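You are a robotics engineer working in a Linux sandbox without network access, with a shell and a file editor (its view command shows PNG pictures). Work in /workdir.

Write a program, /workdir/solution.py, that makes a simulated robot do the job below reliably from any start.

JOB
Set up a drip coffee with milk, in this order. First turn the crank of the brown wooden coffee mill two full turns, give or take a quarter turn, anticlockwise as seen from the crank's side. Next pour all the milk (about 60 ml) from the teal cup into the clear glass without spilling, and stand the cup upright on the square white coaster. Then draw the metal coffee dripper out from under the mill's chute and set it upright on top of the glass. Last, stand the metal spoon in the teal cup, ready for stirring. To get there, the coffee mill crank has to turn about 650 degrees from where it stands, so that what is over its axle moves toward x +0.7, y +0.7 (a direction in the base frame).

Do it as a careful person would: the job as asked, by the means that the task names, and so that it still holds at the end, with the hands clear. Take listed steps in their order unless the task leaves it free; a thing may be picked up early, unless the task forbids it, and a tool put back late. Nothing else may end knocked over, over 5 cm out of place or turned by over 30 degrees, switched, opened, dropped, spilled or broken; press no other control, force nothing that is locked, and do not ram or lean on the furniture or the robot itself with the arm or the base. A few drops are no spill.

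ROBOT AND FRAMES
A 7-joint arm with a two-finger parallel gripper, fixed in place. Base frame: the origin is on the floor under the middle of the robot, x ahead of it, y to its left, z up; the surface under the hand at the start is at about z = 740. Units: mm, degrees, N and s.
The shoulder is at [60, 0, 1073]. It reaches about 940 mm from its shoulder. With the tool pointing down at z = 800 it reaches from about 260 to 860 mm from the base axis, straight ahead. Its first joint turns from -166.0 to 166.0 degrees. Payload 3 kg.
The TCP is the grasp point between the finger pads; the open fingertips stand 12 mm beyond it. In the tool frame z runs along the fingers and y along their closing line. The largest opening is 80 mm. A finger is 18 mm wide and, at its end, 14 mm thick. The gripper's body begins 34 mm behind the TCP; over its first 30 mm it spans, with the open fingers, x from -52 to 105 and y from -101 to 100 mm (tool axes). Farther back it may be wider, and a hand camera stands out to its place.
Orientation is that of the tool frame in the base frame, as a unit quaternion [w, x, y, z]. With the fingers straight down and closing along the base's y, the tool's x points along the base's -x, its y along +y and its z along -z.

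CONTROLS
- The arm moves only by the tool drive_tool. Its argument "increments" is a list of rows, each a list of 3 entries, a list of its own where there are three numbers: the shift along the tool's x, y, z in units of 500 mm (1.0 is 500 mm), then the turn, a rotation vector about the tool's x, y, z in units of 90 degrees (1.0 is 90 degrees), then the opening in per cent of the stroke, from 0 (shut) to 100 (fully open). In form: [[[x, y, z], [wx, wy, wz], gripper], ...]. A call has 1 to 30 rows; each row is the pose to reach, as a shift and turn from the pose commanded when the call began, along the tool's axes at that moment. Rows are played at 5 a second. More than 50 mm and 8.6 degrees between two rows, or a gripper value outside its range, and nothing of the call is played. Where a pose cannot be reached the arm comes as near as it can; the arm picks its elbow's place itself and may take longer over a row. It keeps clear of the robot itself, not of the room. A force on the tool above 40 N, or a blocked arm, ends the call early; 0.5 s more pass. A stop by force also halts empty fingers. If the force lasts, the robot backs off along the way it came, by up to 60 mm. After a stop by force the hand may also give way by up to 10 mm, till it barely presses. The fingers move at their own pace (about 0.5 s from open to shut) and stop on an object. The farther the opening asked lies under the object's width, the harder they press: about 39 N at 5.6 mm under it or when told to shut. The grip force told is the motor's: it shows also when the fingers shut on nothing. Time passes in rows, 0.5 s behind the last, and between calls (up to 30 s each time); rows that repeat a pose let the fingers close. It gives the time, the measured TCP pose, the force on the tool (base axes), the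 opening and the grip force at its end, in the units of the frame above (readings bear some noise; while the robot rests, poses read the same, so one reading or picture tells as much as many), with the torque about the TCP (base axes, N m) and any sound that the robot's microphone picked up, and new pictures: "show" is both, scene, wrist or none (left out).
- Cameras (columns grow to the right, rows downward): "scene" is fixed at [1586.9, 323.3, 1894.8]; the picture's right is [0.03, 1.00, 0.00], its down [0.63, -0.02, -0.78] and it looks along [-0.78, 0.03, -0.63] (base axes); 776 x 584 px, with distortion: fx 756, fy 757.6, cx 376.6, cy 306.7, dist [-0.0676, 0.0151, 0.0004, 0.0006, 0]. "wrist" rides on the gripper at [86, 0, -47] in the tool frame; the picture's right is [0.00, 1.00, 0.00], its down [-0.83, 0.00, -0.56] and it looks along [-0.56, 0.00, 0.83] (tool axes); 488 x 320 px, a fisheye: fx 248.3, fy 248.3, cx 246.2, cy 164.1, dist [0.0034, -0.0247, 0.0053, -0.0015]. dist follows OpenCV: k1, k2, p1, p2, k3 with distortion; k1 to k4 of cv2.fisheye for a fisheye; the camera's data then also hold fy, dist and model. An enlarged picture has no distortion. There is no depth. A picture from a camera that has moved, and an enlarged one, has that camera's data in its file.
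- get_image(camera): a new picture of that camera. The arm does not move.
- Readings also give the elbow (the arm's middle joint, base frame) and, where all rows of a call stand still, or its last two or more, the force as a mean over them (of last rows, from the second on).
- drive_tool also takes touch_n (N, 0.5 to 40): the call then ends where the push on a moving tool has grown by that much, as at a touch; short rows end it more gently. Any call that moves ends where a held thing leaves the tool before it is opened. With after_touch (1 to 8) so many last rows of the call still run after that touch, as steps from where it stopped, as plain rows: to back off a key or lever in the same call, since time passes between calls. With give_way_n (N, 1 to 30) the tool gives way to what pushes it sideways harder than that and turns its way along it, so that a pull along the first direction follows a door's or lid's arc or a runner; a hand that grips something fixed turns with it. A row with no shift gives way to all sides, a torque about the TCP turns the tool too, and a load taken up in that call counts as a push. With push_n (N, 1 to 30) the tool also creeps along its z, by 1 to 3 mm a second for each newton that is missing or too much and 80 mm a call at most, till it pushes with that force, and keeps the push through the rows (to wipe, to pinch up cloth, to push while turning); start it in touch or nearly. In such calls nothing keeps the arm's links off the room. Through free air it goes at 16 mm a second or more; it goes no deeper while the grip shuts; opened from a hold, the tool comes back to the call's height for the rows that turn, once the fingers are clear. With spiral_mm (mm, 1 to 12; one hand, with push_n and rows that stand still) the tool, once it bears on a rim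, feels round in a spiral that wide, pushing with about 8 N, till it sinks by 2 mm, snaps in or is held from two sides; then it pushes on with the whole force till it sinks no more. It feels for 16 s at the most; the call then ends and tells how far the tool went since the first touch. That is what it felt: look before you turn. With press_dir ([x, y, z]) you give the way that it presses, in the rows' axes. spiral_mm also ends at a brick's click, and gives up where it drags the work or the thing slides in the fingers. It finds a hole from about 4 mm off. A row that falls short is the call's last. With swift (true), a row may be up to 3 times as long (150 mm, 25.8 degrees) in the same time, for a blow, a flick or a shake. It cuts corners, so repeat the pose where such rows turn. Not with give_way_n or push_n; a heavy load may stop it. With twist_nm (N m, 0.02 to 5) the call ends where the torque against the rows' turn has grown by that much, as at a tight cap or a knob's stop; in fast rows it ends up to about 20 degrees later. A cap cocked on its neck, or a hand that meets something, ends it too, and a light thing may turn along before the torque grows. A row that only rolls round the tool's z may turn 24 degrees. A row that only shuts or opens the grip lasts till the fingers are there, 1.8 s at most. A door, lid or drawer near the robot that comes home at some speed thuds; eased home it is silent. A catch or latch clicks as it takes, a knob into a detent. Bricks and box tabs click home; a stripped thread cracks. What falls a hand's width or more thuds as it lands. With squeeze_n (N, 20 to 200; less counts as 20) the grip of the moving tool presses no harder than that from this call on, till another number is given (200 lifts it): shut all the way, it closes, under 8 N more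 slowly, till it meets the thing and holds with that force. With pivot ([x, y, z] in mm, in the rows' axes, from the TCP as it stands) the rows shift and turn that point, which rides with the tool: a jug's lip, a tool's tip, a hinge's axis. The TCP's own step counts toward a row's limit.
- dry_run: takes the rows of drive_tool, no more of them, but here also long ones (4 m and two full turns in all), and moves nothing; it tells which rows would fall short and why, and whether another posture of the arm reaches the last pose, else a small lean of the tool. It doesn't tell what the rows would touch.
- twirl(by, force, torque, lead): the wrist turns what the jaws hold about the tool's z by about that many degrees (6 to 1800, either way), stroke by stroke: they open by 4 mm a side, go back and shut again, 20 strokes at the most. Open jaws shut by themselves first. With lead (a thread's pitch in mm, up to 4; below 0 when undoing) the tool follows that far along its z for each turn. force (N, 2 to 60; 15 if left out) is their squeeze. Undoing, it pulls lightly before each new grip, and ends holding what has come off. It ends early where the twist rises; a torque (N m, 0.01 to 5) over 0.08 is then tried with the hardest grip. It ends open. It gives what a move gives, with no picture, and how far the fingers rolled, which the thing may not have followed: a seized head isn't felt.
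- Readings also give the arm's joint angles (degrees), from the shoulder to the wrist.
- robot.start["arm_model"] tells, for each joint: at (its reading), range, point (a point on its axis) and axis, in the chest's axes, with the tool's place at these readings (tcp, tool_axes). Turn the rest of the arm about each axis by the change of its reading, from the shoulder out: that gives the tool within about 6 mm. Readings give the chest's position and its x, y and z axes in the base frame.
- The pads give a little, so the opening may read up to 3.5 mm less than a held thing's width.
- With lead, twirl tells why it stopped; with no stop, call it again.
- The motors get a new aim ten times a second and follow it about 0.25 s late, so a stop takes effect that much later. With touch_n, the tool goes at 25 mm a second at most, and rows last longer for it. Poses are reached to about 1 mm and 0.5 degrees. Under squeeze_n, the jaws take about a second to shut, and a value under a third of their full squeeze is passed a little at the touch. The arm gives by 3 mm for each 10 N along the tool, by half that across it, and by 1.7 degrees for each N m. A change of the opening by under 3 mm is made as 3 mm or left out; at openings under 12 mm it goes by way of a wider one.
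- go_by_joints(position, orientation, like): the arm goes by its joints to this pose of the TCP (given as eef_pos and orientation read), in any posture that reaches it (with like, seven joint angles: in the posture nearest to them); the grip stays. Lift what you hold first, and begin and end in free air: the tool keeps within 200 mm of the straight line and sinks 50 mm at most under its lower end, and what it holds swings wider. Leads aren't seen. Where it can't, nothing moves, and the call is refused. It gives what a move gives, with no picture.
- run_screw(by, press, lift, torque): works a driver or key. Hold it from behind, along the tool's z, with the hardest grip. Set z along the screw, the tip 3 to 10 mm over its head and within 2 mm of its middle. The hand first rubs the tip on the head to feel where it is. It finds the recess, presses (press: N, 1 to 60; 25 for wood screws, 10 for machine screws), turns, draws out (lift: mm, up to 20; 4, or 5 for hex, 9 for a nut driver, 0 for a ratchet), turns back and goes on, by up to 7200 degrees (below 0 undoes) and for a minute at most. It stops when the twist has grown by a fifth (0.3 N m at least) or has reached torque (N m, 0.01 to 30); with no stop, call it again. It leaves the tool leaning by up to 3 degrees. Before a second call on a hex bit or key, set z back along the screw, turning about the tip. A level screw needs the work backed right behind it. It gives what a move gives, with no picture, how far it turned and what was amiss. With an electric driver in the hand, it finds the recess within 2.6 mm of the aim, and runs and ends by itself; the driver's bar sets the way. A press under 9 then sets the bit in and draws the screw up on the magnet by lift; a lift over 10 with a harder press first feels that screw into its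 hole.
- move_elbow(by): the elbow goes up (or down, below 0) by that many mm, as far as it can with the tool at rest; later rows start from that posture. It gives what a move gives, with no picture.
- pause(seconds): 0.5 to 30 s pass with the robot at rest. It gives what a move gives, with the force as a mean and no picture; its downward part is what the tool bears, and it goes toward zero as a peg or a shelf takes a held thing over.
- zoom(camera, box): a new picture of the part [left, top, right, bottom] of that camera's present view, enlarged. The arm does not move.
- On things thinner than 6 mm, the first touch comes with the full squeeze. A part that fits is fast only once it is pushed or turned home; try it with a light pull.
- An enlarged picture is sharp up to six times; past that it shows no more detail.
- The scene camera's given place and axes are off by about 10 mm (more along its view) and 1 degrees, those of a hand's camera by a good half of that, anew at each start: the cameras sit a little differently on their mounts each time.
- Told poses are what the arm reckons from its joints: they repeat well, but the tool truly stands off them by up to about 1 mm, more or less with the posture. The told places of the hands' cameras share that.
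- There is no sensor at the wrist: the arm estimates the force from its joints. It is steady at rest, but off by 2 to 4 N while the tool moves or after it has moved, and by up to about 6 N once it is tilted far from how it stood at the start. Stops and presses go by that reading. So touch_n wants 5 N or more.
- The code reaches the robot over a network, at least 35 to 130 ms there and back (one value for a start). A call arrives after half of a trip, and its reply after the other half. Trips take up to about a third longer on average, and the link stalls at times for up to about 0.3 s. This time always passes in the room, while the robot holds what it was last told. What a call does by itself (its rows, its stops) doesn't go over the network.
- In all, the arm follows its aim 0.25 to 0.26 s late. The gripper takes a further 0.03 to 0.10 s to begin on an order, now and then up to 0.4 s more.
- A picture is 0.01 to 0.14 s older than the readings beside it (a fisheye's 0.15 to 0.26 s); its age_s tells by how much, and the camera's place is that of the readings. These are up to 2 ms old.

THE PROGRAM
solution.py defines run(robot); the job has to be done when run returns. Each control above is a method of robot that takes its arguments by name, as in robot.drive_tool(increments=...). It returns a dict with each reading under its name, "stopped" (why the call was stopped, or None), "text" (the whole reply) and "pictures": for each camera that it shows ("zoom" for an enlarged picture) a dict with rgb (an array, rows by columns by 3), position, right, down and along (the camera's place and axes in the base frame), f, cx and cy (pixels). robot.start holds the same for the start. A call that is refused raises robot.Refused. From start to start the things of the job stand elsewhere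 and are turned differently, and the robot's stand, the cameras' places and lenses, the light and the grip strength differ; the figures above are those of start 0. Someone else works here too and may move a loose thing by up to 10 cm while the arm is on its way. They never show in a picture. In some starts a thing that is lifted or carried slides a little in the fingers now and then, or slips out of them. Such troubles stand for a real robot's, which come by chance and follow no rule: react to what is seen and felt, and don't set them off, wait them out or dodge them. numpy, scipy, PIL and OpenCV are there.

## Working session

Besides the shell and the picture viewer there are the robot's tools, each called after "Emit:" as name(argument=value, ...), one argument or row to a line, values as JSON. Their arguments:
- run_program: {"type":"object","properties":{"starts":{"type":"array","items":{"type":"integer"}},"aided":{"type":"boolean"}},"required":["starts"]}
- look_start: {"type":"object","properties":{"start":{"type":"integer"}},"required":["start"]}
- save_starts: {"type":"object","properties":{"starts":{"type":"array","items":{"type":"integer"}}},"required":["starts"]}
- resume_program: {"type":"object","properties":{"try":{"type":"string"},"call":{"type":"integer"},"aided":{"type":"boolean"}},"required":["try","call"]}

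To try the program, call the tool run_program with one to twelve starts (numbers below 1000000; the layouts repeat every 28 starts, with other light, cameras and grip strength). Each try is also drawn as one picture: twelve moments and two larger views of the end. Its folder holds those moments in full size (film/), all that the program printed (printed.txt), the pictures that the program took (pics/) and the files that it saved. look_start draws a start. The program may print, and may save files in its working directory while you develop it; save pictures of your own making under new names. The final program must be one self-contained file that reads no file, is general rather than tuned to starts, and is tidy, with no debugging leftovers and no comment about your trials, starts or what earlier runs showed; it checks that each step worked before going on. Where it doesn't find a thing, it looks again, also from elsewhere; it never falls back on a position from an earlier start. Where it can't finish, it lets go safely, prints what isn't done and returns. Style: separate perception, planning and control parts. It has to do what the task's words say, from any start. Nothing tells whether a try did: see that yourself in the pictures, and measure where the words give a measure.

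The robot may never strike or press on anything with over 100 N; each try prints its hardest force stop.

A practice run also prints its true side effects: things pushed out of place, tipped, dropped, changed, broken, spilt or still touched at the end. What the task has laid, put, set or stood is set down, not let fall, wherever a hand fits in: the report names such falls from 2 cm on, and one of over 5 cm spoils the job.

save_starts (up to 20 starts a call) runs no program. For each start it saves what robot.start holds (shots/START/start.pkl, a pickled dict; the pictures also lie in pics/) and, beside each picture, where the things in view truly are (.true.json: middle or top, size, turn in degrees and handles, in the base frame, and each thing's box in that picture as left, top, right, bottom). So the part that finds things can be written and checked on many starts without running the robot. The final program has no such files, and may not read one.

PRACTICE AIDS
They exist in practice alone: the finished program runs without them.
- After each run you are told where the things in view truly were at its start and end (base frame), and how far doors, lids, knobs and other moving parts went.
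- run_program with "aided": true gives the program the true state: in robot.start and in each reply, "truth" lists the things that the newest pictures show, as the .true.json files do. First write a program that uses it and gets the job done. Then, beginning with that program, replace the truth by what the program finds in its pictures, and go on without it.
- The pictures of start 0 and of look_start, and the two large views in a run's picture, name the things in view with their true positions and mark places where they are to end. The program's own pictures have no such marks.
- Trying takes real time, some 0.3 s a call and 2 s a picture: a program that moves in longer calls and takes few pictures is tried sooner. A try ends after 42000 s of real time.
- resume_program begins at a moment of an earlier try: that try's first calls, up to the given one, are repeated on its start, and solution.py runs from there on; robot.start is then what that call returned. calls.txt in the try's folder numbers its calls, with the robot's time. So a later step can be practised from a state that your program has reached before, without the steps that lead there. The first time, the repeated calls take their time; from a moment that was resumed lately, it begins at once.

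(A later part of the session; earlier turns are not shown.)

View /workdir/pics/a.png

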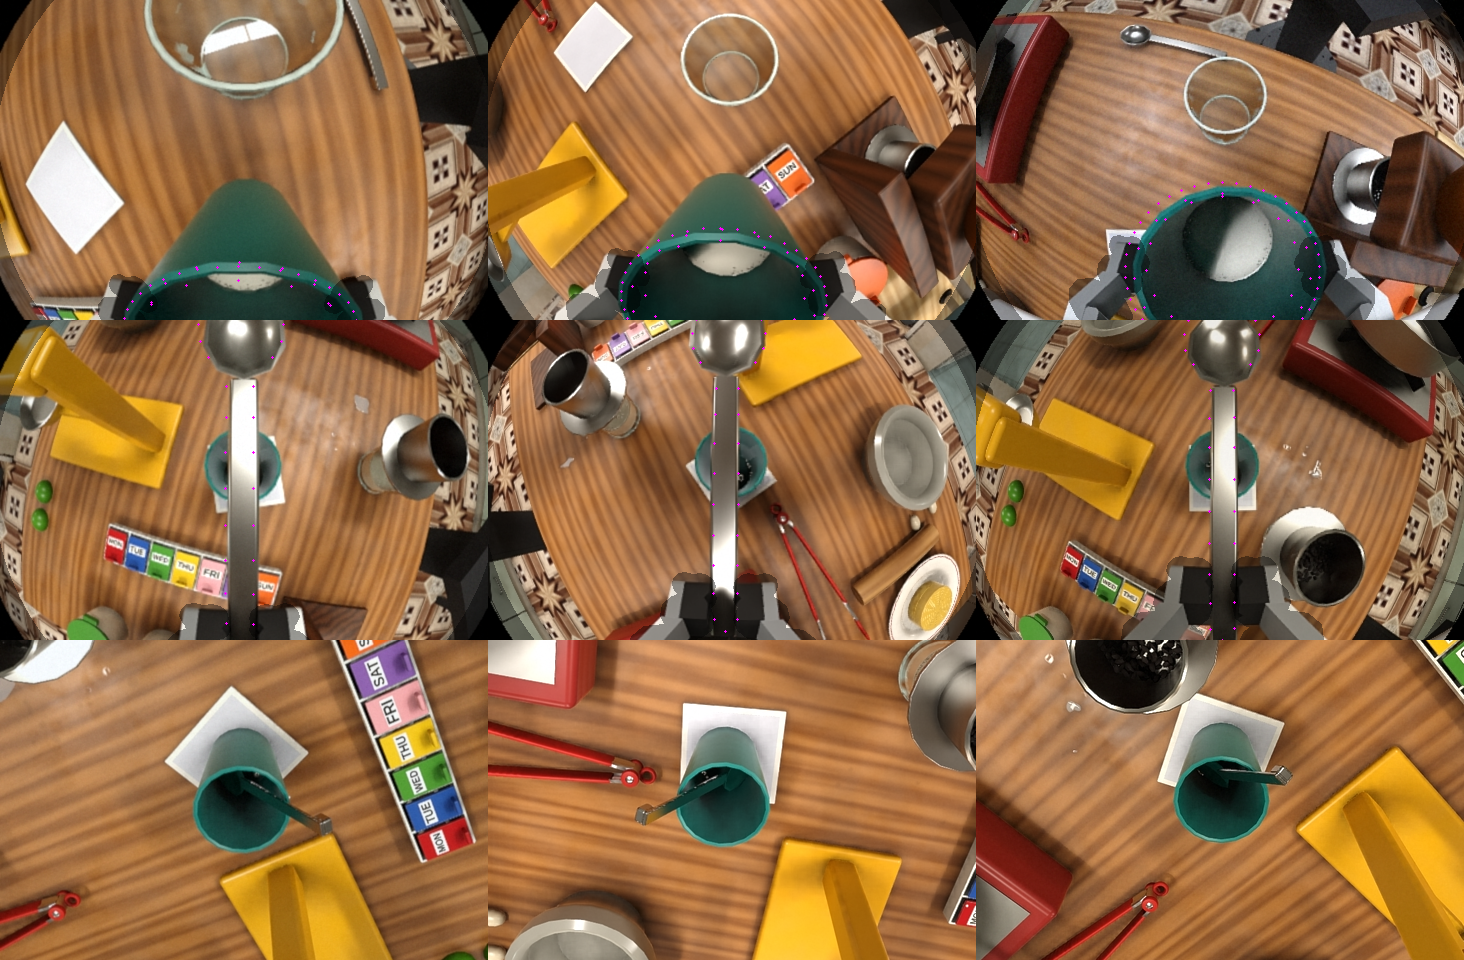

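```bash
cd /workdir; wc -l src/*.py; cat src/a_head.py src/b1_view.py
```

```text
  190 src/a_head.py
   97 src/b1_view.py
  153 src/b2_find.py
  106 src/b3_room.py
  115 src/b4_scene.py
  432 src/c_plan.py
  286 src/d_control.py
 1379 total
"""Set up a drip coffee: grind, pour the milk, set the dripper on the glass, stand the spoon in the cup.

The parts are: geometry and shapes, perception, planning, control.  Units are mm and degrees,
and a pose is a 4 x 4 matrix in the base frame.
"""
from collections import namedtuple
from itertools import combinations, product

import cv2
import numpy as np
from scipy import ndimage
from scipy.optimize import least_squares
from scipy.spatial.transform import Rotation


class Trouble(Exception):
    """A step went otherwise than planned."""


# ======================================================================================
# Geometry and shapes
# ======================================================================================

X, Y, Z = np.eye(3)


def unit(v):
    return v / np.maximum(np.linalg.norm(v, axis=-1, keepdims=True), 1e-9)


def heading(azimuth):
    a = np.radians(azimuth)
    return np.stack([np.cos(a), np.sin(a), np.zeros_like(a)], -1)


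def bearing(v):
    return np.degrees(np.arctan2(v[1], v[0]))


def wrap(angle):
    return (angle + 180) % 360 - 180


def shift(v):
    pose = np.eye(4)
    pose[:3, 3] = v
    return pose


def turn(axis, angle=1.0):
    pose = np.eye(4)
    pose[:3, :3] = Rotation.from_rotvec(np.radians(angle) * np.asarray(axis, float)).as_matrix()
    return pose


def inverse(pose):
    return np.linalg.inv(pose)


def carry(pose, points):
    """Points given in a pose's own frame, in the outer frame."""
    return points @ np.swapaxes(pose[..., :3, :3], -1, -2) + (pose[..., None, :3, 3] if pose.ndim > 2 else pose[:3, 3])


def standing(point, azimuth=0.0):
    return shift(point) @ turn(Z, azimuth)


def tool_pose(point, azimuth, pitch):
    """Fingers toward the azimuth and pitched down from level, where the camera is on top."""
    level = np.array([[0, 0, 1, 0], [0, -1, 0, 0], [1, 0, 0, 0], [0, 0, 0, 1.0]])
    return standing(point, azimuth) @ turn(Y, pitch) @ level


def aim(pose):
    """Azimuth and pitch of a tool pose."""
    return bearing(np.cross(Z, pose[:3, 1])), np.degrees(np.arctan2(-pose[2, 2], pose[2, 0]))


def apart(a, b):
    """Distance and angle between poses."""
    trace = np.einsum('...ij,...ij', a[..., :3, :3], b[..., :3, :3])
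    return (np.linalg.norm(a[..., :3, 3] - b[..., :3, 3], axis=-1),
            np.degrees(np.arccos(np.clip((trace - 1) / 2, -1, 1))))


def resample(ways, step, step_angle):
    """Straight steps along ways (n ways of k poses each), without their first poses."""
    steps = []
    for a, b in zip(np.swapaxes(ways, 0, 1)[:-1], np.swapaxes(ways, 0, 1)[1:]):
        length, angle = apart(a, b)
        count = int(np.ceil(max(length.max() / step, angle.max() / step_angle, 0.5)))
        spin = Rotation.from_matrix(np.swapaxes(a[:, :3, :3], 1, 2) @ b[:, :3, :3]).as_rotvec()
        for share in np.arange(1, count + 1) / count:
            poses = a + (b - a) * share
            poses[:, :3, :3] = a[:, :3, :3] @ Rotation.from_rotvec(spin * share).as_matrix()
            steps.append(poses)
    return np.stack(steps, 1)


# A thing's own frame has its origin under its middle, on what it stands on.  The mill's x runs
# along the axle, away from the crank, and its y toward its back; the spoon's x toward its bowl.
TABLE = 740.0
Box = namedtuple('Box', 'low high')
Drum = namedtuple('Drum', 'bottom top bottom_radius top_radius')

CUP = Drum(0, 100, 27, 35)
GLASS = Drum(0, 95, 31, 36)
DRIPPER = Drum(0, 60, 31, 32)
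FLANGE = Drum(0, 3, 50, 50)
COASTER = Box((-45, -45, 0), (45, 45, 4))
HANDLE = Box((-80, -5, 0), (32, 5, 10))
BOWL = Box((32, -17, 0), (80, 17, 10))
MILL_BASE = Box((-70, -65, 0), (70, 70, 12))
MILL_BACK = Box((-70, 48, 12), (70, 70, 135))
MILL_HEAD = Box((-50, -45, 125), (50, 45, 165))
HOPPER = Drum(165, 217, 22, 45)
CHUTE = Box((-11, -26, 105), (11, 0, 125))
UNDER_CHUTE = np.array([0, -15, 12.0])

# The crank's frame lies on the axle, with its z along the crank's arm.
AXLE = np.array([0, -5, 142.0])
CRANK_RADIUS = 55.0
CRANK_ARM = Box((-81, -8, -8), (-75, 8, 63))
KNOB = Box((-121, -10, 45), (-81, 10, 65))

SOLIDS = {'mill': [MILL_BASE, MILL_BACK, MILL_HEAD, HOPPER, CHUTE], 'crank': [CRANK_ARM, KNOB],
          'cup': [CUP], 'glass': [GLASS], 'dripper': [DRIPPER, FLANGE], 'coaster': [COASTER],
          'spoon': [HANDLE, BOWL]}

CAMERA_PLACE, CAMERA_TILT = np.array([86, 0, -47.0]), 34.0      # in the tool frame
FINGER_BALLS = 12       # the first of the hand's balls


def crank_pose(mill, angle):
    """The angle counts from straight up, anticlockwise as seen from the crank's side."""
    return mill @ shift(AXLE) @ turn(X, -angle)


def distance_to(solid, points):
    """Signed distance from points, given in the solid's frame, to a box or a drum."""
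    if isinstance(solid, Box):
        low, high = np.float32(solid.low), np.float32(solid.high)
        out = [np.maximum(low[i] - points[..., i], points[..., i] - high[i]) for i in range(3)]
    else:
        z = points[..., 2]
        share = np.clip((z - solid.bottom) / (solid.top - solid.bottom), 0, 1)
        radius = solid.bottom_radius + share * (solid.top_radius - solid.bottom_radius)
        out = [np.hypot(points[..., 0], points[..., 1]) - radius, np.maximum(solid.bottom - z, z - solid.top)]
    return np.sqrt(sum(np.maximum(o, 0) ** 2 for o in out)) + np.minimum(np.maximum.reduce(out), 0)


def balls(xs, ys, zs, radius):
    return np.array([(x, y, z, radius) for x in xs for y in ys for z in zs], float)


def moved(pose, spheres):
    """Balls given in the frame of a pose, or of each of many poses, in the outer frame."""
    centres = carry(pose, spheres[:, :3])
    return np.concatenate([centres, np.broadcast_to(spheres[:, 3:], centres.shape[:-1] + (1,))], -1)


def hand_balls(opening):
    """The hand and wrist as balls (x, y, z, radius) in the tool frame."""
    pad = np.array([-1, 1]) * opening / 2
    out = np.array([-1, 1])
    return np.vstack([
        balls([-5, 5], np.r_[pad + 4 * out, pad + 10 * out], [8], 4), balls([0], pad + 9 * out, [-4], 9),
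        balls([0], pad + 14 * out, [-21], 13),
        balls([0], np.linspace(-79, 79, 7), [-58, -80], 22), balls([-12, 12], np.linspace(-93, 93, 9), [-44], 8),
        balls([-48], [-16, 0, 16], [-43, -79], 4), balls([-41], [-9, 9], [-61], 11),
        balls([96], [-12, 12], [-43], 3), balls([109], [-12, 12], [-62], 3), balls([77], [-12, 12], [-57], 3),
        balls([93], [0], [-59], 15), balls([68], [0], [-70], 10), balls([45], [0], [-80], 10),
        balls([0], [0], [-125, -155], 46), balls([0], [-55, 55], [-126], 34), balls([0], [0], [-207], 56)])


def thing_balls(name):
    """A thing that is carried, as balls in its own frame."""
    if name == 'spoon':
        return np.vstack([balls(np.linspace(-75, 25, 6), [0], [5], 5), balls([45, 67], [-9, 9], [6], 7),
                          balls([75], [0], [6], 5)])
    rings = []
    for drum in SOLIDS[name]:
        for share in (0.03, 0.35, 0.66, 0.97) if drum.top > 10 else (0.5,):
            radius = drum.bottom_radius + share * (drum.top_radius - drum.bottom_radius)
            centres = heading(np.arange(0, 360, 30)) * (radius - 2) + Z * share * drum.top
            rings.append(np.c_[centres, np.full(12, 2)])
    return np.vstack(rings)


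# ======================================================================================
# Perception
# ======================================================================================

class View:
    """A picture of the wrist camera, as logarithms of its colours, with the hand blanked out."""

    def __init__(self, picture, tool, opening, mount):
        self.rgb, self.tool = picture['rgb'], tool
        self.lens = np.float32(picture['dist']) if picture.get('model') == 'fisheye' else None
        self.focal = np.float32([picture['f'], picture.get('fy', picture['f'])])
        self.centre = np.float32([picture['cx'], picture['cy']])
        told = shift(picture['position'])
        told[:3, :3] = Rotation.from_matrix(np.c_[picture['right'], picture['down'], picture['along']]).as_matrix()
        self.in_tool = inverse(tool) @ told
        self.remount(mount)
        self.logs = np.log(np.float32(self.rgb) + 10)
        self.open = np.ones(self.rgb.shape[:2], np.uint8)
        self.blurred = {}
        if self.lens is not None:
            rows, columns = np.indices(self.open.shape)
            self.open[np.hypot(columns - self.centre[0], rows - self.centre[1]) > 1.02 * self.focal[0]] = 0
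        for ball in moved(tool, hand_balls(opening)[:FINGER_BALLS]):
            self.blank(ball[None] + [0, 0, 0, 1.5])

    def remount(self, mount):
        """The mount is how the camera truly sits, against where it is told to be, in the tool frame."""
        self.pose = self.tool @ mount @ self.in_tool
        self.eye, self.from_base = self.pose[:3, 3], np.float32(inverse(self.pose))

    def blank(self, spheres):
        """Take no notice of the part of the picture that the balls span."""
        shells = spheres[:, None, :3] + spheres[:, None, 3:] * heading(np.arange(0, 360, 30)) @ self.pose[:3, :3].T
        pixels = self.project(shells).reshape(-1, 2).clip(-2000, 2000)
        cv2.fillConvexPoly(self.open, cv2.convexHull(np.int32(pixels)), 0)

    def project(self, points):
        local = carry(self.from_base, np.float32(points))
        x, y, z = local[..., 0], local[..., 1], np.maximum(local[..., 2], 1e-3)
        if self.lens is None:
            scale = 1 / z
        else:
            off = np.sqrt(x * x + y * y) + 1e-6
            angle = np.arctan(off / z)
            scale = angle * np.polyval([*self.lens[::-1], np.float32(1)], angle * angle) / off
        return np.stack([x * scale * self.focal[0] + self.centre[0], y * scale * self.focal[1] + self.centre[1]], -1)

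    def rays(self, pixels):
        """Directions in the camera's own frame."""
        flat = (np.reshape(pixels, (-1, 2)) - self.centre) / self.focal
        if self.lens is not None:
            flat = cv2.fisheye.undistortPoints(flat[None], np.eye(3), np.float64(self.lens))[0]
        return unit(np.c_[flat, np.ones(len(flat))])

    def colours(self, points, blur):
        """Colours at rows of points, blurred by so many mm; not a number where the picture shows none."""
        pixels = blur * self.focal[0] / np.linalg.norm(points[0, 0] - self.eye)
        sigma = 0.5 * 1.4 ** max(0, round(np.log(2 * pixels + 1e-3) / np.log(1.4)))
        if sigma not in self.blurred:
            self.blurred[sigma] = np.where(self.open[..., None], cv2.GaussianBlur(self.logs, None, sigma), np.float32(np.nan))
        return cv2.remap(self.blurred[sigma], self.project(points), None, cv2.INTER_LINEAR, borderValue=[np.nan] * 3)


def calibrate(views):
    """The camera's mount, from features that several views share: their rays have to meet."""
    sift = cv2.SIFT_create(contrastThreshold=0.02, enable_precise_upscale=True)
    features = []
    for view in views:
        spots, marks = sift.detectAndCompute(cv2.cvtColor(view.rgb, cv2.COLOR_RGB2GRAY), view.open)
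        features.append((view.rays([spot.pt for spot in spots]), marks))
    pairs, rays = [], []
    for i, j in combinations(range(len(views)), 2):
        if np.linalg.norm(views[i].eye - views[j].eye) > 20:
            for best, second in cv2.BFMatcher().knnMatch(features[i][1], features[j][1], k=2):
                if best.distance < 0.8 * second.distance:
                    pairs.append((i, j))
                    rays.append((features[i][0][best.queryIdx], features[j][0][best.trainIdx]))
    pairs, rays = np.array(pairs), np.array(rays)

    def mount(error):
        return shift(CAMERA_PLACE + error[:3]) @ turn(error[3:]) @ shift(-CAMERA_PLACE)

    def misses(error):
        poses = np.array([view.tool @ mount(error) @ view.in_tool for view in views])[pairs]
        sights = np.einsum('nkij,nkj->nki', poses[..., :3, :3], rays)
        planes = np.cross(unit(poses[:, 1, :3, 3] - poses[:, 0, :3, 3])[:, None], sights)
        return 400 * (planes[:, 0] * sights[:, 1]).sum(1) / np.sqrt((planes ** 2).sum((1, 2)))

    error = np.zeros(6)
    likely = np.abs(misses(error)) < 16
    for scale in (3, 1, 0.4):
        error = least_squares(lambda e: np.r_[misses(e)[likely], e[:3] / 20, e[3:] / 2], error,
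                              loss='cauchy', f_scale=scale, x_scale=[1, 1, 1, 0.1, 0.1, 0.1]).x
    if (np.abs(misses(error)) < 1).sum() < 60:
        raise Trouble('the pictures share too few features to find how the camera sits')
    return mount(error)
```

```bash
cd /workdir; cat src/b2_find.py src/b3_room.py
```

```text
# A thing is recognised by marks.  A mark is two points in the thing's frame and a weighting of
# the colours; it agrees with a picture if the first point has more of that than the second.
TEAL, GREY, BRASS = np.array([-2, 2, 0]), np.array([-2.8, 0, 2.8]), np.array([0, 3.3, -3.3])
PALE, DARK = np.array([0, 0, 2.5]), np.array([-1.4, -0.7, 0])


def ring(radius, z, count=32):
    """Points on an edge, and the way outward at each."""
    outward = heading(np.arange(count) * 360 / count)
    return outward * radius + Z * z, outward


def outline(box, eye, rounding=0, spacing=12):
    """The level edges that bound a box as an eye above sees it."""
    (x0, y0, low), (x1, y1, high) = np.add(box.low, rounding), np.subtract(box.high, rounding)
    corners = np.array([[x0, y0, 0], [x1, y0, 0], [x1, y1, 0], [x0, y1, 0], [x0, y0, 0]], float)
    points, outward = [], []
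    for start, end in zip(corners, corners[1:]):
        line = np.linspace(start, end, int(np.linalg.norm(end - start) / spacing) + 2)[1:-1]
        line += Z * (low if np.cross(end - start, Z) @ (eye - start) > 0 else high)
        outward.append(unit(np.cross(end - start, eye - line)))
        points.append(line + rounding * outward[-1])
    return np.vstack(points), np.vstack(outward)


def rod(start, end, radius, eye, count=5):
    """The two edges that a rod shows to an eye."""
    axis = np.linspace(start, end, count)
    aside = unit(np.cross(np.subtract(end, start), eye - axis))
    return np.vstack([axis + radius * aside, axis - radius * aside]), np.vstack([aside, -aside])


def across(edge, first, second, colour):
    points, outward = edge
    return np.hstack([points + first * outward, points + second * outward, np.tile(colour, (len(points), 1))])


def marks_of(name, gap, eye):
    """The gap is how far a mark's points lie from their edge: wide to search, narrow to measure."""
    def edge(line, colour, depth=10):
        return across(line, -min(gap, depth), gap, colour)

    def ridge(line, colour, width):
        return np.vstack([across(line, 0, side * (width / 2 + gap), colour) for side in (-1, 1)])

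    if name == 'cup':
        parts = [edge(ring(35.2, CUP.top, 48), TEAL, 2), across(ring(31.5, CUP.top, 16), -gap, min(gap, 2), DARK),
                 across(ring(20, CUP.top - 10, 16), 10, 30, TEAL)]
    elif name == 'glass':
        parts = [ridge(ring(34.3, GLASS.top), PALE, 2.5), ridge(ring(30, 3, 8), PALE, 2.5)]
    elif name == 'dripper':
        parts = [across(ring(29.6, DRIPPER.top), -gap, min(gap, 1.3), DARK), edge(ring(49, FLANGE.top), GREY)]
    elif name == 'coaster':
        parts = [edge(outline(COASTER, eye), PALE)]
    elif name == 'spoon':
        outward = heading(np.arange(-135, 136, 22.5))
        parts = [edge(rod([-74, 0, 9], [24, 0, 9], 4.8, 1e3 * Z, 9), GREY, 4), edge((np.tile([-80, 0, 9], (3, 1)), -X), GREY),
                 edge((outward * [25, 17.5, 0] + [55, 0, 9], outward), GREY)]
    elif name == 'hopper':
        parts = [edge(ring(44.5, HOPPER.top), BRASS), across(ring(8, HOPPER.top - 25, 8), 25, 0, BRASS)]
    elif name == 'mill':
        parts = [marks_of('hopper', gap, eye), edge(rod(AXLE - 55 * X, AXLE - 72 * X, 4, eye), GREY, 4)]
        parts += [edge(outline(box, eye, rounding, 8), DARK) for box, rounding in ((MILL_BASE, 1), (MILL_HEAD, 5))]
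    else:
        near, far = (np.array([x, 0, CRANK_RADIUS]) for x in (KNOB.high[0], KNOB.low[0]))
        end = np.linspace(-6, 6, 4)[:, None] * unit(np.cross(X, eye - far)) + far
        parts = [edge(rod(near - 6 * X, far + 4 * X, 9.5, eye, 6), DARK), across((end, -X), -gap - 3, gap + 3, DARK)]
        if name == 'crank':
            parts.append(edge(rod([-78, 0, 5], [-78, 0, 40], 5, eye), GREY, 4))
    return np.vstack(parts)


def agreement(sightings, poses, blur):
    """How well the marks agree with their views, from -1 to 1, for each of many poses of the thing."""
    total, count = np.zeros(len(poses)), np.zeros(len(poses))
    for view, marks in sightings:
        for part in np.array_split(np.arange(len(poses)), len(poses) // 4000 + 1):
            colours = view.colours(carry(np.float32(poses[part]), np.float32(marks[:, :6]).reshape(-1, 3)), blur)
            response = np.tanh(np.einsum('pmc,mc->pm', colours[:, ::2] - colours[:, 1::2], np.float32(marks[:, 6:])))
            total[part] += np.nansum(response, 1)
            count[part] += np.isfinite(response).sum(1)
    return total / np.maximum(count + 3, 0.4 * max(len(marks) for _, marks in sightings))


def unhidden(view, points, things):
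    """Which points the things, given as (name, pose), do not hide from the view."""
    way = points[:, None] + unit(view.eye - points)[:, None] * np.geomspace(5, 300, 22)[:, None]
    ahead = np.linalg.norm(way - points[:, None], axis=-1) < np.linalg.norm(view.eye - points, axis=-1)[:, None]
    clear = np.ones(len(points), bool)
    for name, pose in things:
        local = carry(inverse(pose), way)
        for solid in SOLIDS[name]:
            clear &= ~(ahead & (distance_to(solid, local) < -1.5)).any(1)
    return clear


def sight(name, views, pose, gap, things=()):
    """Each view with the marks of a thing that it can show."""
    sightings = []
    for view in views:
        marks = marks_of(name, gap, carry(inverse(pose), view.eye))
        sightings.append((view, marks[unhidden(view, carry(pose, (marks[:, :3] + marks[:, 3:6]) / 2), things)]))
    return [(view, marks) for view, marks in sightings if len(marks) > 3]


def refine(name, views, pose, nudges, things):
    """Climb to the pose that agrees best; nudges(size) are the small moves allowed, in the thing's frame."""
    score = 0
    for gap, sizes in ((3, (2, 1)), (1.5, (1, 0.5, 0.25))):
        own = [(name, pose)] if name in ('mill', 'dripper') else []
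        sightings = sight(name, views, pose, gap, things + own)
        if not sightings:
            return pose, 0
        for size in sizes:
            moves = np.array([np.eye(4), *nudges(size), *nudges(-size)])
            for _ in range(6):
                scores = agreement(sightings, pose @ moves, gap / 2)
                pose, score = pose @ moves[scores.argmax()], scores.max()
                if scores.argmax() == 0:
                    break
    return pose, score


def on_the_flat(turning):
    return lambda size: [shift(size * X), shift(size * Y)] + [turn(Z, size)] * turning


def search(name, views, poses, nudges, things, tries=4):
    """The best of many poses, refined, and its agreement."""
    marks = marks_of(name, 4, 1e3 * Z)
    for some, kept in ((marks[::3], len(poses) // 30 + 200), (marks, 200)):
        poses = poses[np.argsort(-agreement([(view, some) for view in views], poses, 2))[:kept]]
    found = []
    while len(poses) and len(found) < tries:
        found.append(refine(name, views, poses[0], nudges, things))
        length, angle = apart(poses, poses[0])
        poses = poses[(length > 12) | (angle > 15)]
    return max(found, key=lambda fit: fit[1])


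def disc(middle, radius, step):
    line = np.arange(-(radius // step), radius // step + 1.0) * step
    spots = np.stack(np.meshgrid(line, line, [0]), -1).reshape(-1, 3)
    return spots[np.linalg.norm(spots, axis=1) <= radius] + middle


def upright(spots, azimuths):
    """Poses at each spot, turned each way."""
    poses = np.tile(np.float32([turn(Z, azimuth) for azimuth in azimuths]), (len(spots), 1, 1))
    poses[:, :3, 3] = np.repeat(spots, len(azimuths), 0)
    return poses


def wood_like(colours, wood):
    """Whether colours could be the table's, in light or shade."""
    off = colours - wood
    return (np.abs(np.diff(off, axis=-1)).max(-1) < 0.14) & (off[..., 1] > -0.7) & (off[..., 1] < 0.4)


def plane_sweep(view, others, wood):
    """For every second pixel: the point at which the other views match it best, and if it is wood."""
    rows, columns = np.indices(view.open.shape)[:, ::2, ::2]
    sights = np.float32(view.rays(np.stack([columns, rows], -1)) @ view.pose[:3, :3].T).reshape(*rows.shape, 3)
    slopes = sights / np.maximum(-sights[..., 2:], 0.15)
    own = view.colours(view.eye + 400 * sights, 1.5)
    usable = np.isfinite(own[..., 0]) & (sights[..., 2] < -0.15)
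    own = np.nan_to_num(own, nan=4)
    guide = own - own.mean(-1, keepdims=True) * 0.6
    offsets = list(product(range(-4, 5, 2), repeat=2))
    kin = [np.exp(-np.abs(np.roll(guide, offset, (0, 1)) - guide).sum(-1) / 0.15) for offset in offsets]
    depths = np.r_[view.eye[2], 1 / np.linspace(1 / (view.eye[2] - TABLE), 1 / 150, 72)]
    costs = []
    for depth in depths:
        misfits = []
        for other in others:
            off = other.colours(np.float32(view.eye + slopes * depth), 1.5) - own
            unseen = np.isnan(off[..., 0])
            off[unseen] = 0
            misfit = np.abs(off - 0.7 * cv2.blur(off.mean(-1), (7, 7))[..., None]).sum(-1)
            misfits.append(cv2.blur(np.where(unseen, np.float32(0.5), np.minimum(misfit, 0.7)), (3, 3)))
        cost = np.tensordot(np.float32([0.4, 0.4, 0.2]), np.sort(misfits, 0)[:3], 1)
        costs.append(sum(weight * np.roll(cost, offset, (0, 1)) for weight, offset in zip(kin, offsets)) / sum(kin))
    costs, wooden = np.array(costs), wood_like(own, wood)
    costs[:2] -= 0.03       # floor and table are likelier than anything between
    costs[1] -= 0.1 * wooden
    depth = np.where(usable & (costs.min(0) < 0.4), depths[costs.argmin(0)], np.nan)
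    return np.dstack([view.eye + slopes * depth[..., None], wooden])


def surface_points(views, wood):
    """Points from the table up on which more views agree than see past them, and which are wood."""
    clouds = []
    for view in views:
        middle = view.eye + 450 * view.pose[:3, 2]
        alike = sorted(views, key=lambda other: np.linalg.norm(other.eye + 450 * other.pose[:3, 2] - middle))
        clouds.append(plane_sweep(view, alike[1:7], wood))
    points = np.concatenate([cloud[cloud[..., 2] > TABLE - 1] for cloud in clouds])
    agree, differ = np.zeros((2, len(points)))
    for view, cloud in zip(views, clouds):
        column, row = np.int32(np.round(view.project(points[:, :3]).clip(-9, 9999) / 2)).T
        inside = (column >= 0) & (column < cloud.shape[1]) & (row >= 0) & (row < cloud.shape[0])
        beyond = np.where(inside, points[:, 2] - cloud[row * inside, column * inside, 2], np.nan)
        agree += np.abs(beyond) < 10
        differ += beyond > 30
    points = points[(agree >= 2) & (agree > differ + 1)]
    return points[:, :3], points[:, 3] > 0


class Room:
    """Maps of the bare table and of what else stands about."""
    CELL, SIZE = 6.0, np.array([240, 240, 100])

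    def __init__(self, middle, points, wooden):
        self.corner = np.float32([*(middle[:2] - self.CELL * self.SIZE[:2] / 2), TABLE])
        inside = (np.abs(points[:, :2] - middle[:2]) < self.CELL * (self.SIZE[:2] / 2 - 1)).all(1)
        self.points, wooden = points[inside], wooden[inside]
        wood = self.tally(self.points[wooden & (self.points[:, 2] < TABLE + 3)])
        other = self.tally(self.points[~wooden & (self.points[:, 2] < TABLE + 15)])
        patches, _ = ndimage.label(ndimage.binary_opening(ndimage.binary_closing(wood > other), iterations=2))
        self.bare = patches == 1 + np.bincount(patches.ravel(), minlength=2)[1:].argmax()
        self.near_table = ndimage.distance_transform_edt(~self.bare) * self.CELL < 60
        self.flat_things = self.near_table & ndimage.binary_dilation(other > wood / 2)
        self.gaps = self.footings = None

    def cells(self, points):
        cells = np.int32((points - self.corner) / self.CELL + 0.5).clip(0, self.SIZE - 1)
        return cells[..., 0], cells[..., 1], cells[..., 2]

    def tally(self, points):
        counts = np.zeros(self.SIZE[:2])
        np.add.at(counts, self.cells(points)[:2], 1)
        return counts

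    def leave_out(self, things):
        """The things of the job, given as (name, pose), have shapes of their own and are no clutter."""
        points = self.points[self.points[:, 2] > TABLE + 8]
        ground = self.corner + self.CELL * np.moveaxis(np.indices((*self.SIZE[:2], 1)), 0, -1)[:, :, 0]
        for name, pose in things:
            for solid in SOLIDS[name]:
                local = carry(inverse(pose), points)
                points = points[np.minimum(distance_to(solid, local), distance_to(solid, local - 20 * Z)) > 16]
                self.bare |= distance_to(solid, carry(inverse(pose), ground)) < 14
        counts = np.zeros(self.SIZE, np.float32)
        np.add.at(counts, self.cells(points), 1)
        sure = (counts > 0) & (ndimage.uniform_filter(counts, 3) * 27 > 5.5)
        filled = np.logical_or.accumulate(sure[..., ::-1], axis=2)[..., ::-1]
        filled[0, 0, 0] = True
        self.gaps = np.float32(ndimage.distance_transform_edt(~filled) * self.CELL)
        self.footings = ndimage.distance_transform_edt(ndimage.binary_closing(self.bare) & ~filled[..., 0]) * self.CELL

    def gap(self, points):
        """Distance to the clutter."""
        return self.gaps[self.cells(points)]

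    def footing(self, points):
        """Distance to the nearest place that is not bare table."""
        return self.footings[self.cells(points)[:2]]
```

```bash
cd /workdir; cat src/b4_scene.py
```

```text
class Scene:
    """Where everything is, as far as the pictures tell."""
    SURE = {'hopper': 0.3, 'mill': 0.2, 'crank': 0.2, 'cup': 0.35, 'glass': 0.3, 'dripper': 0.3, 'coaster': 0.45, 'spoon': 0.35}
    SEARCH = {'coaster': (6, range(0, 90, 10)), 'spoon': (5, range(0, 360, 6))}

    def __init__(self):
        self.at, self.room, self.mount = {}, None, np.eye(4)

    def top(self, name):
        solid = SOLIDS[name][0]
        return carry(self.at[name], Z * (solid.top if isinstance(solid, Drum) else solid.high[2]))

    def opaque(self, *without):
        return [(name, pose) for name, pose in self.at.items() if name not in (*without, 'glass')]

    def support(self, name, points):
        """Height of what a thing would stand on, at each of the points."""
        heights = np.full(len(points), TABLE)
        for other in {'cup': ['coaster'], 'dripper': ['coaster', 'mill', 'glass']}.get(name, []):
            if other in self.at:
                top = self.top(other)[2]
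                local = carry(inverse(self.at[other]), points * [1, 1, 0] + Z * (top - 1))
                heights[distance_to(SOLIDS[other][0], local) < 0] = top
        return heights

    def look(self, name, views, middle, radius, where=None):
        """The best fit for a thing upright within the radius, and its agreement."""
        step, azimuths = self.SEARCH.get(name, (4, [bearing(self.at.get(name, np.eye(4))[:3, 0])]))
        spots = disc(middle, radius, step)
        if where is not None:
            spots = spots[where[self.room.cells(spots)[:2]]]
        spots[:, 2] = self.support(name, spots)
        things = self.opaque(name, *(['mill', 'crank'] if name == 'hopper' else []))
        return search(name, views, upright(spots, azimuths), on_the_flat(name in self.SEARCH), things)

    def find(self, name, views, radius):
        """Update a thing's place, if it is seen within the radius of where it was."""
        pose, score = self.look(name, views, self.at[name][:3, 3], radius, self.room.near_table)
        if score > self.SURE[name]:
            self.at[name] = pose
        return score > self.SURE[name]

    def find_mill(self, views, radius):
        """Update the mill's place by its hopper and its sides."""
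        before = self.at['mill']
        hopper, score = self.look('hopper', views, before[:3, 3], radius)
        if score < self.SURE['hopper']:
            return False
        pose, score = search('mill', views, upright(hopper[None, :3, 3], range(0, 360, 4)), on_the_flat(True),
                             self.opaque('mill'), tries=6)
        if score > self.SURE['mill']:
            self.at['mill'] = pose
        return score > self.SURE['mill']

    def find_crank(self, views):
        """The crank's angle within a turn, if it is seen."""
        def rate(part, angle, gap):
            pose = crank_pose(self.at['mill'], angle)
            sightings = sight(part, views, pose, gap, self.opaque('crank'))
            return agreement(sightings, pose[None], gap / 2)[0] if sightings else 0
        angle = max(range(0, 360, 4), key=lambda angle: rate('crank', angle, 4))
        score, angle = max((rate('knob', near, 1.5), near) for near in angle + np.arange(-14, 14.1, 0.5))
        if score < self.SURE['crank']:
            return None
        self.at['crank'] = crank_pose(self.at['mill'], angle)
        return angle

    def grip_on(self, name, view, grip):
        """How a thing sits in the fingers now: it can slide between the pads, and the spoon can swing."""
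        def as_seen_by_thing(moves):
            return [grip @ move @ inverse(grip) for move in moves]

        def nudges(size):
            return as_seen_by_thing([shift(size * X), shift(size * Z)] + [turn(Y, size / 2)] * (name == 'spoon'))
        slides = [shift([x, 0, z]) @ turn(Y, swing) for x, z in product(range(-15, 16, 3), repeat=2)
                  for swing in (range(-40, 41, 2) if name == 'spoon' else [0])]
        pose, score = search(name, [view], view.tool @ inverse(grip) @ np.array(as_seen_by_thing(slides)), nudges, [], 2)
        return inverse(pose) @ view.tool if score > self.SURE[name] else grip

    def sit_camera(self, views):
        self.mount = calibrate(views)
        for view in views:
            view.remount(self.mount)

    def sketch(self, views, middle):
        """First places of the tall things; tells whether all were seen."""
        self.sit_camera(views)
        for name, look in (('mill', 'hopper'), ('cup', 'cup'), ('glass', 'glass')):
            self.at[name], score = self.look(look, views, middle, 1000)
            if score < self.SURE[look]:
                self.at = {}
                return False
        return True

    def survey(self, views):
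        """Find all things and map the room; tells which things were not seen."""
        self.sit_camera(views)
        around = np.concatenate([carry(self.at[name], ring(70, 0)[0]) for name in ('cup', 'glass')])[None]
        wood = np.nanmedian(np.concatenate([view.colours(around, 3)[0] for view in views]), 0)
        middle = np.mean([self.at[name][:3, 3] for name in ('mill', 'cup', 'glass')], 0)
        self.room = Room(middle, *surface_points(views, wood))
        if not self.find_mill(views, 130) or self.find_crank(views) is None:
            return ['mill']
        self.at['dripper'] = self.at['mill'] @ shift(UNDER_CHUTE)
        missing = [name for name in ('cup', 'glass') if not self.find(name, views, 130)]
        for name in ('coaster', 'spoon'):
            pose, score = self.look(name, views, middle, 700, self.room.flat_things)
            if score > self.SURE[name]:
                self.at[name] = pose
            else:
                missing.append(name)
        self.room.leave_out(self.at.items())
        return missing
```

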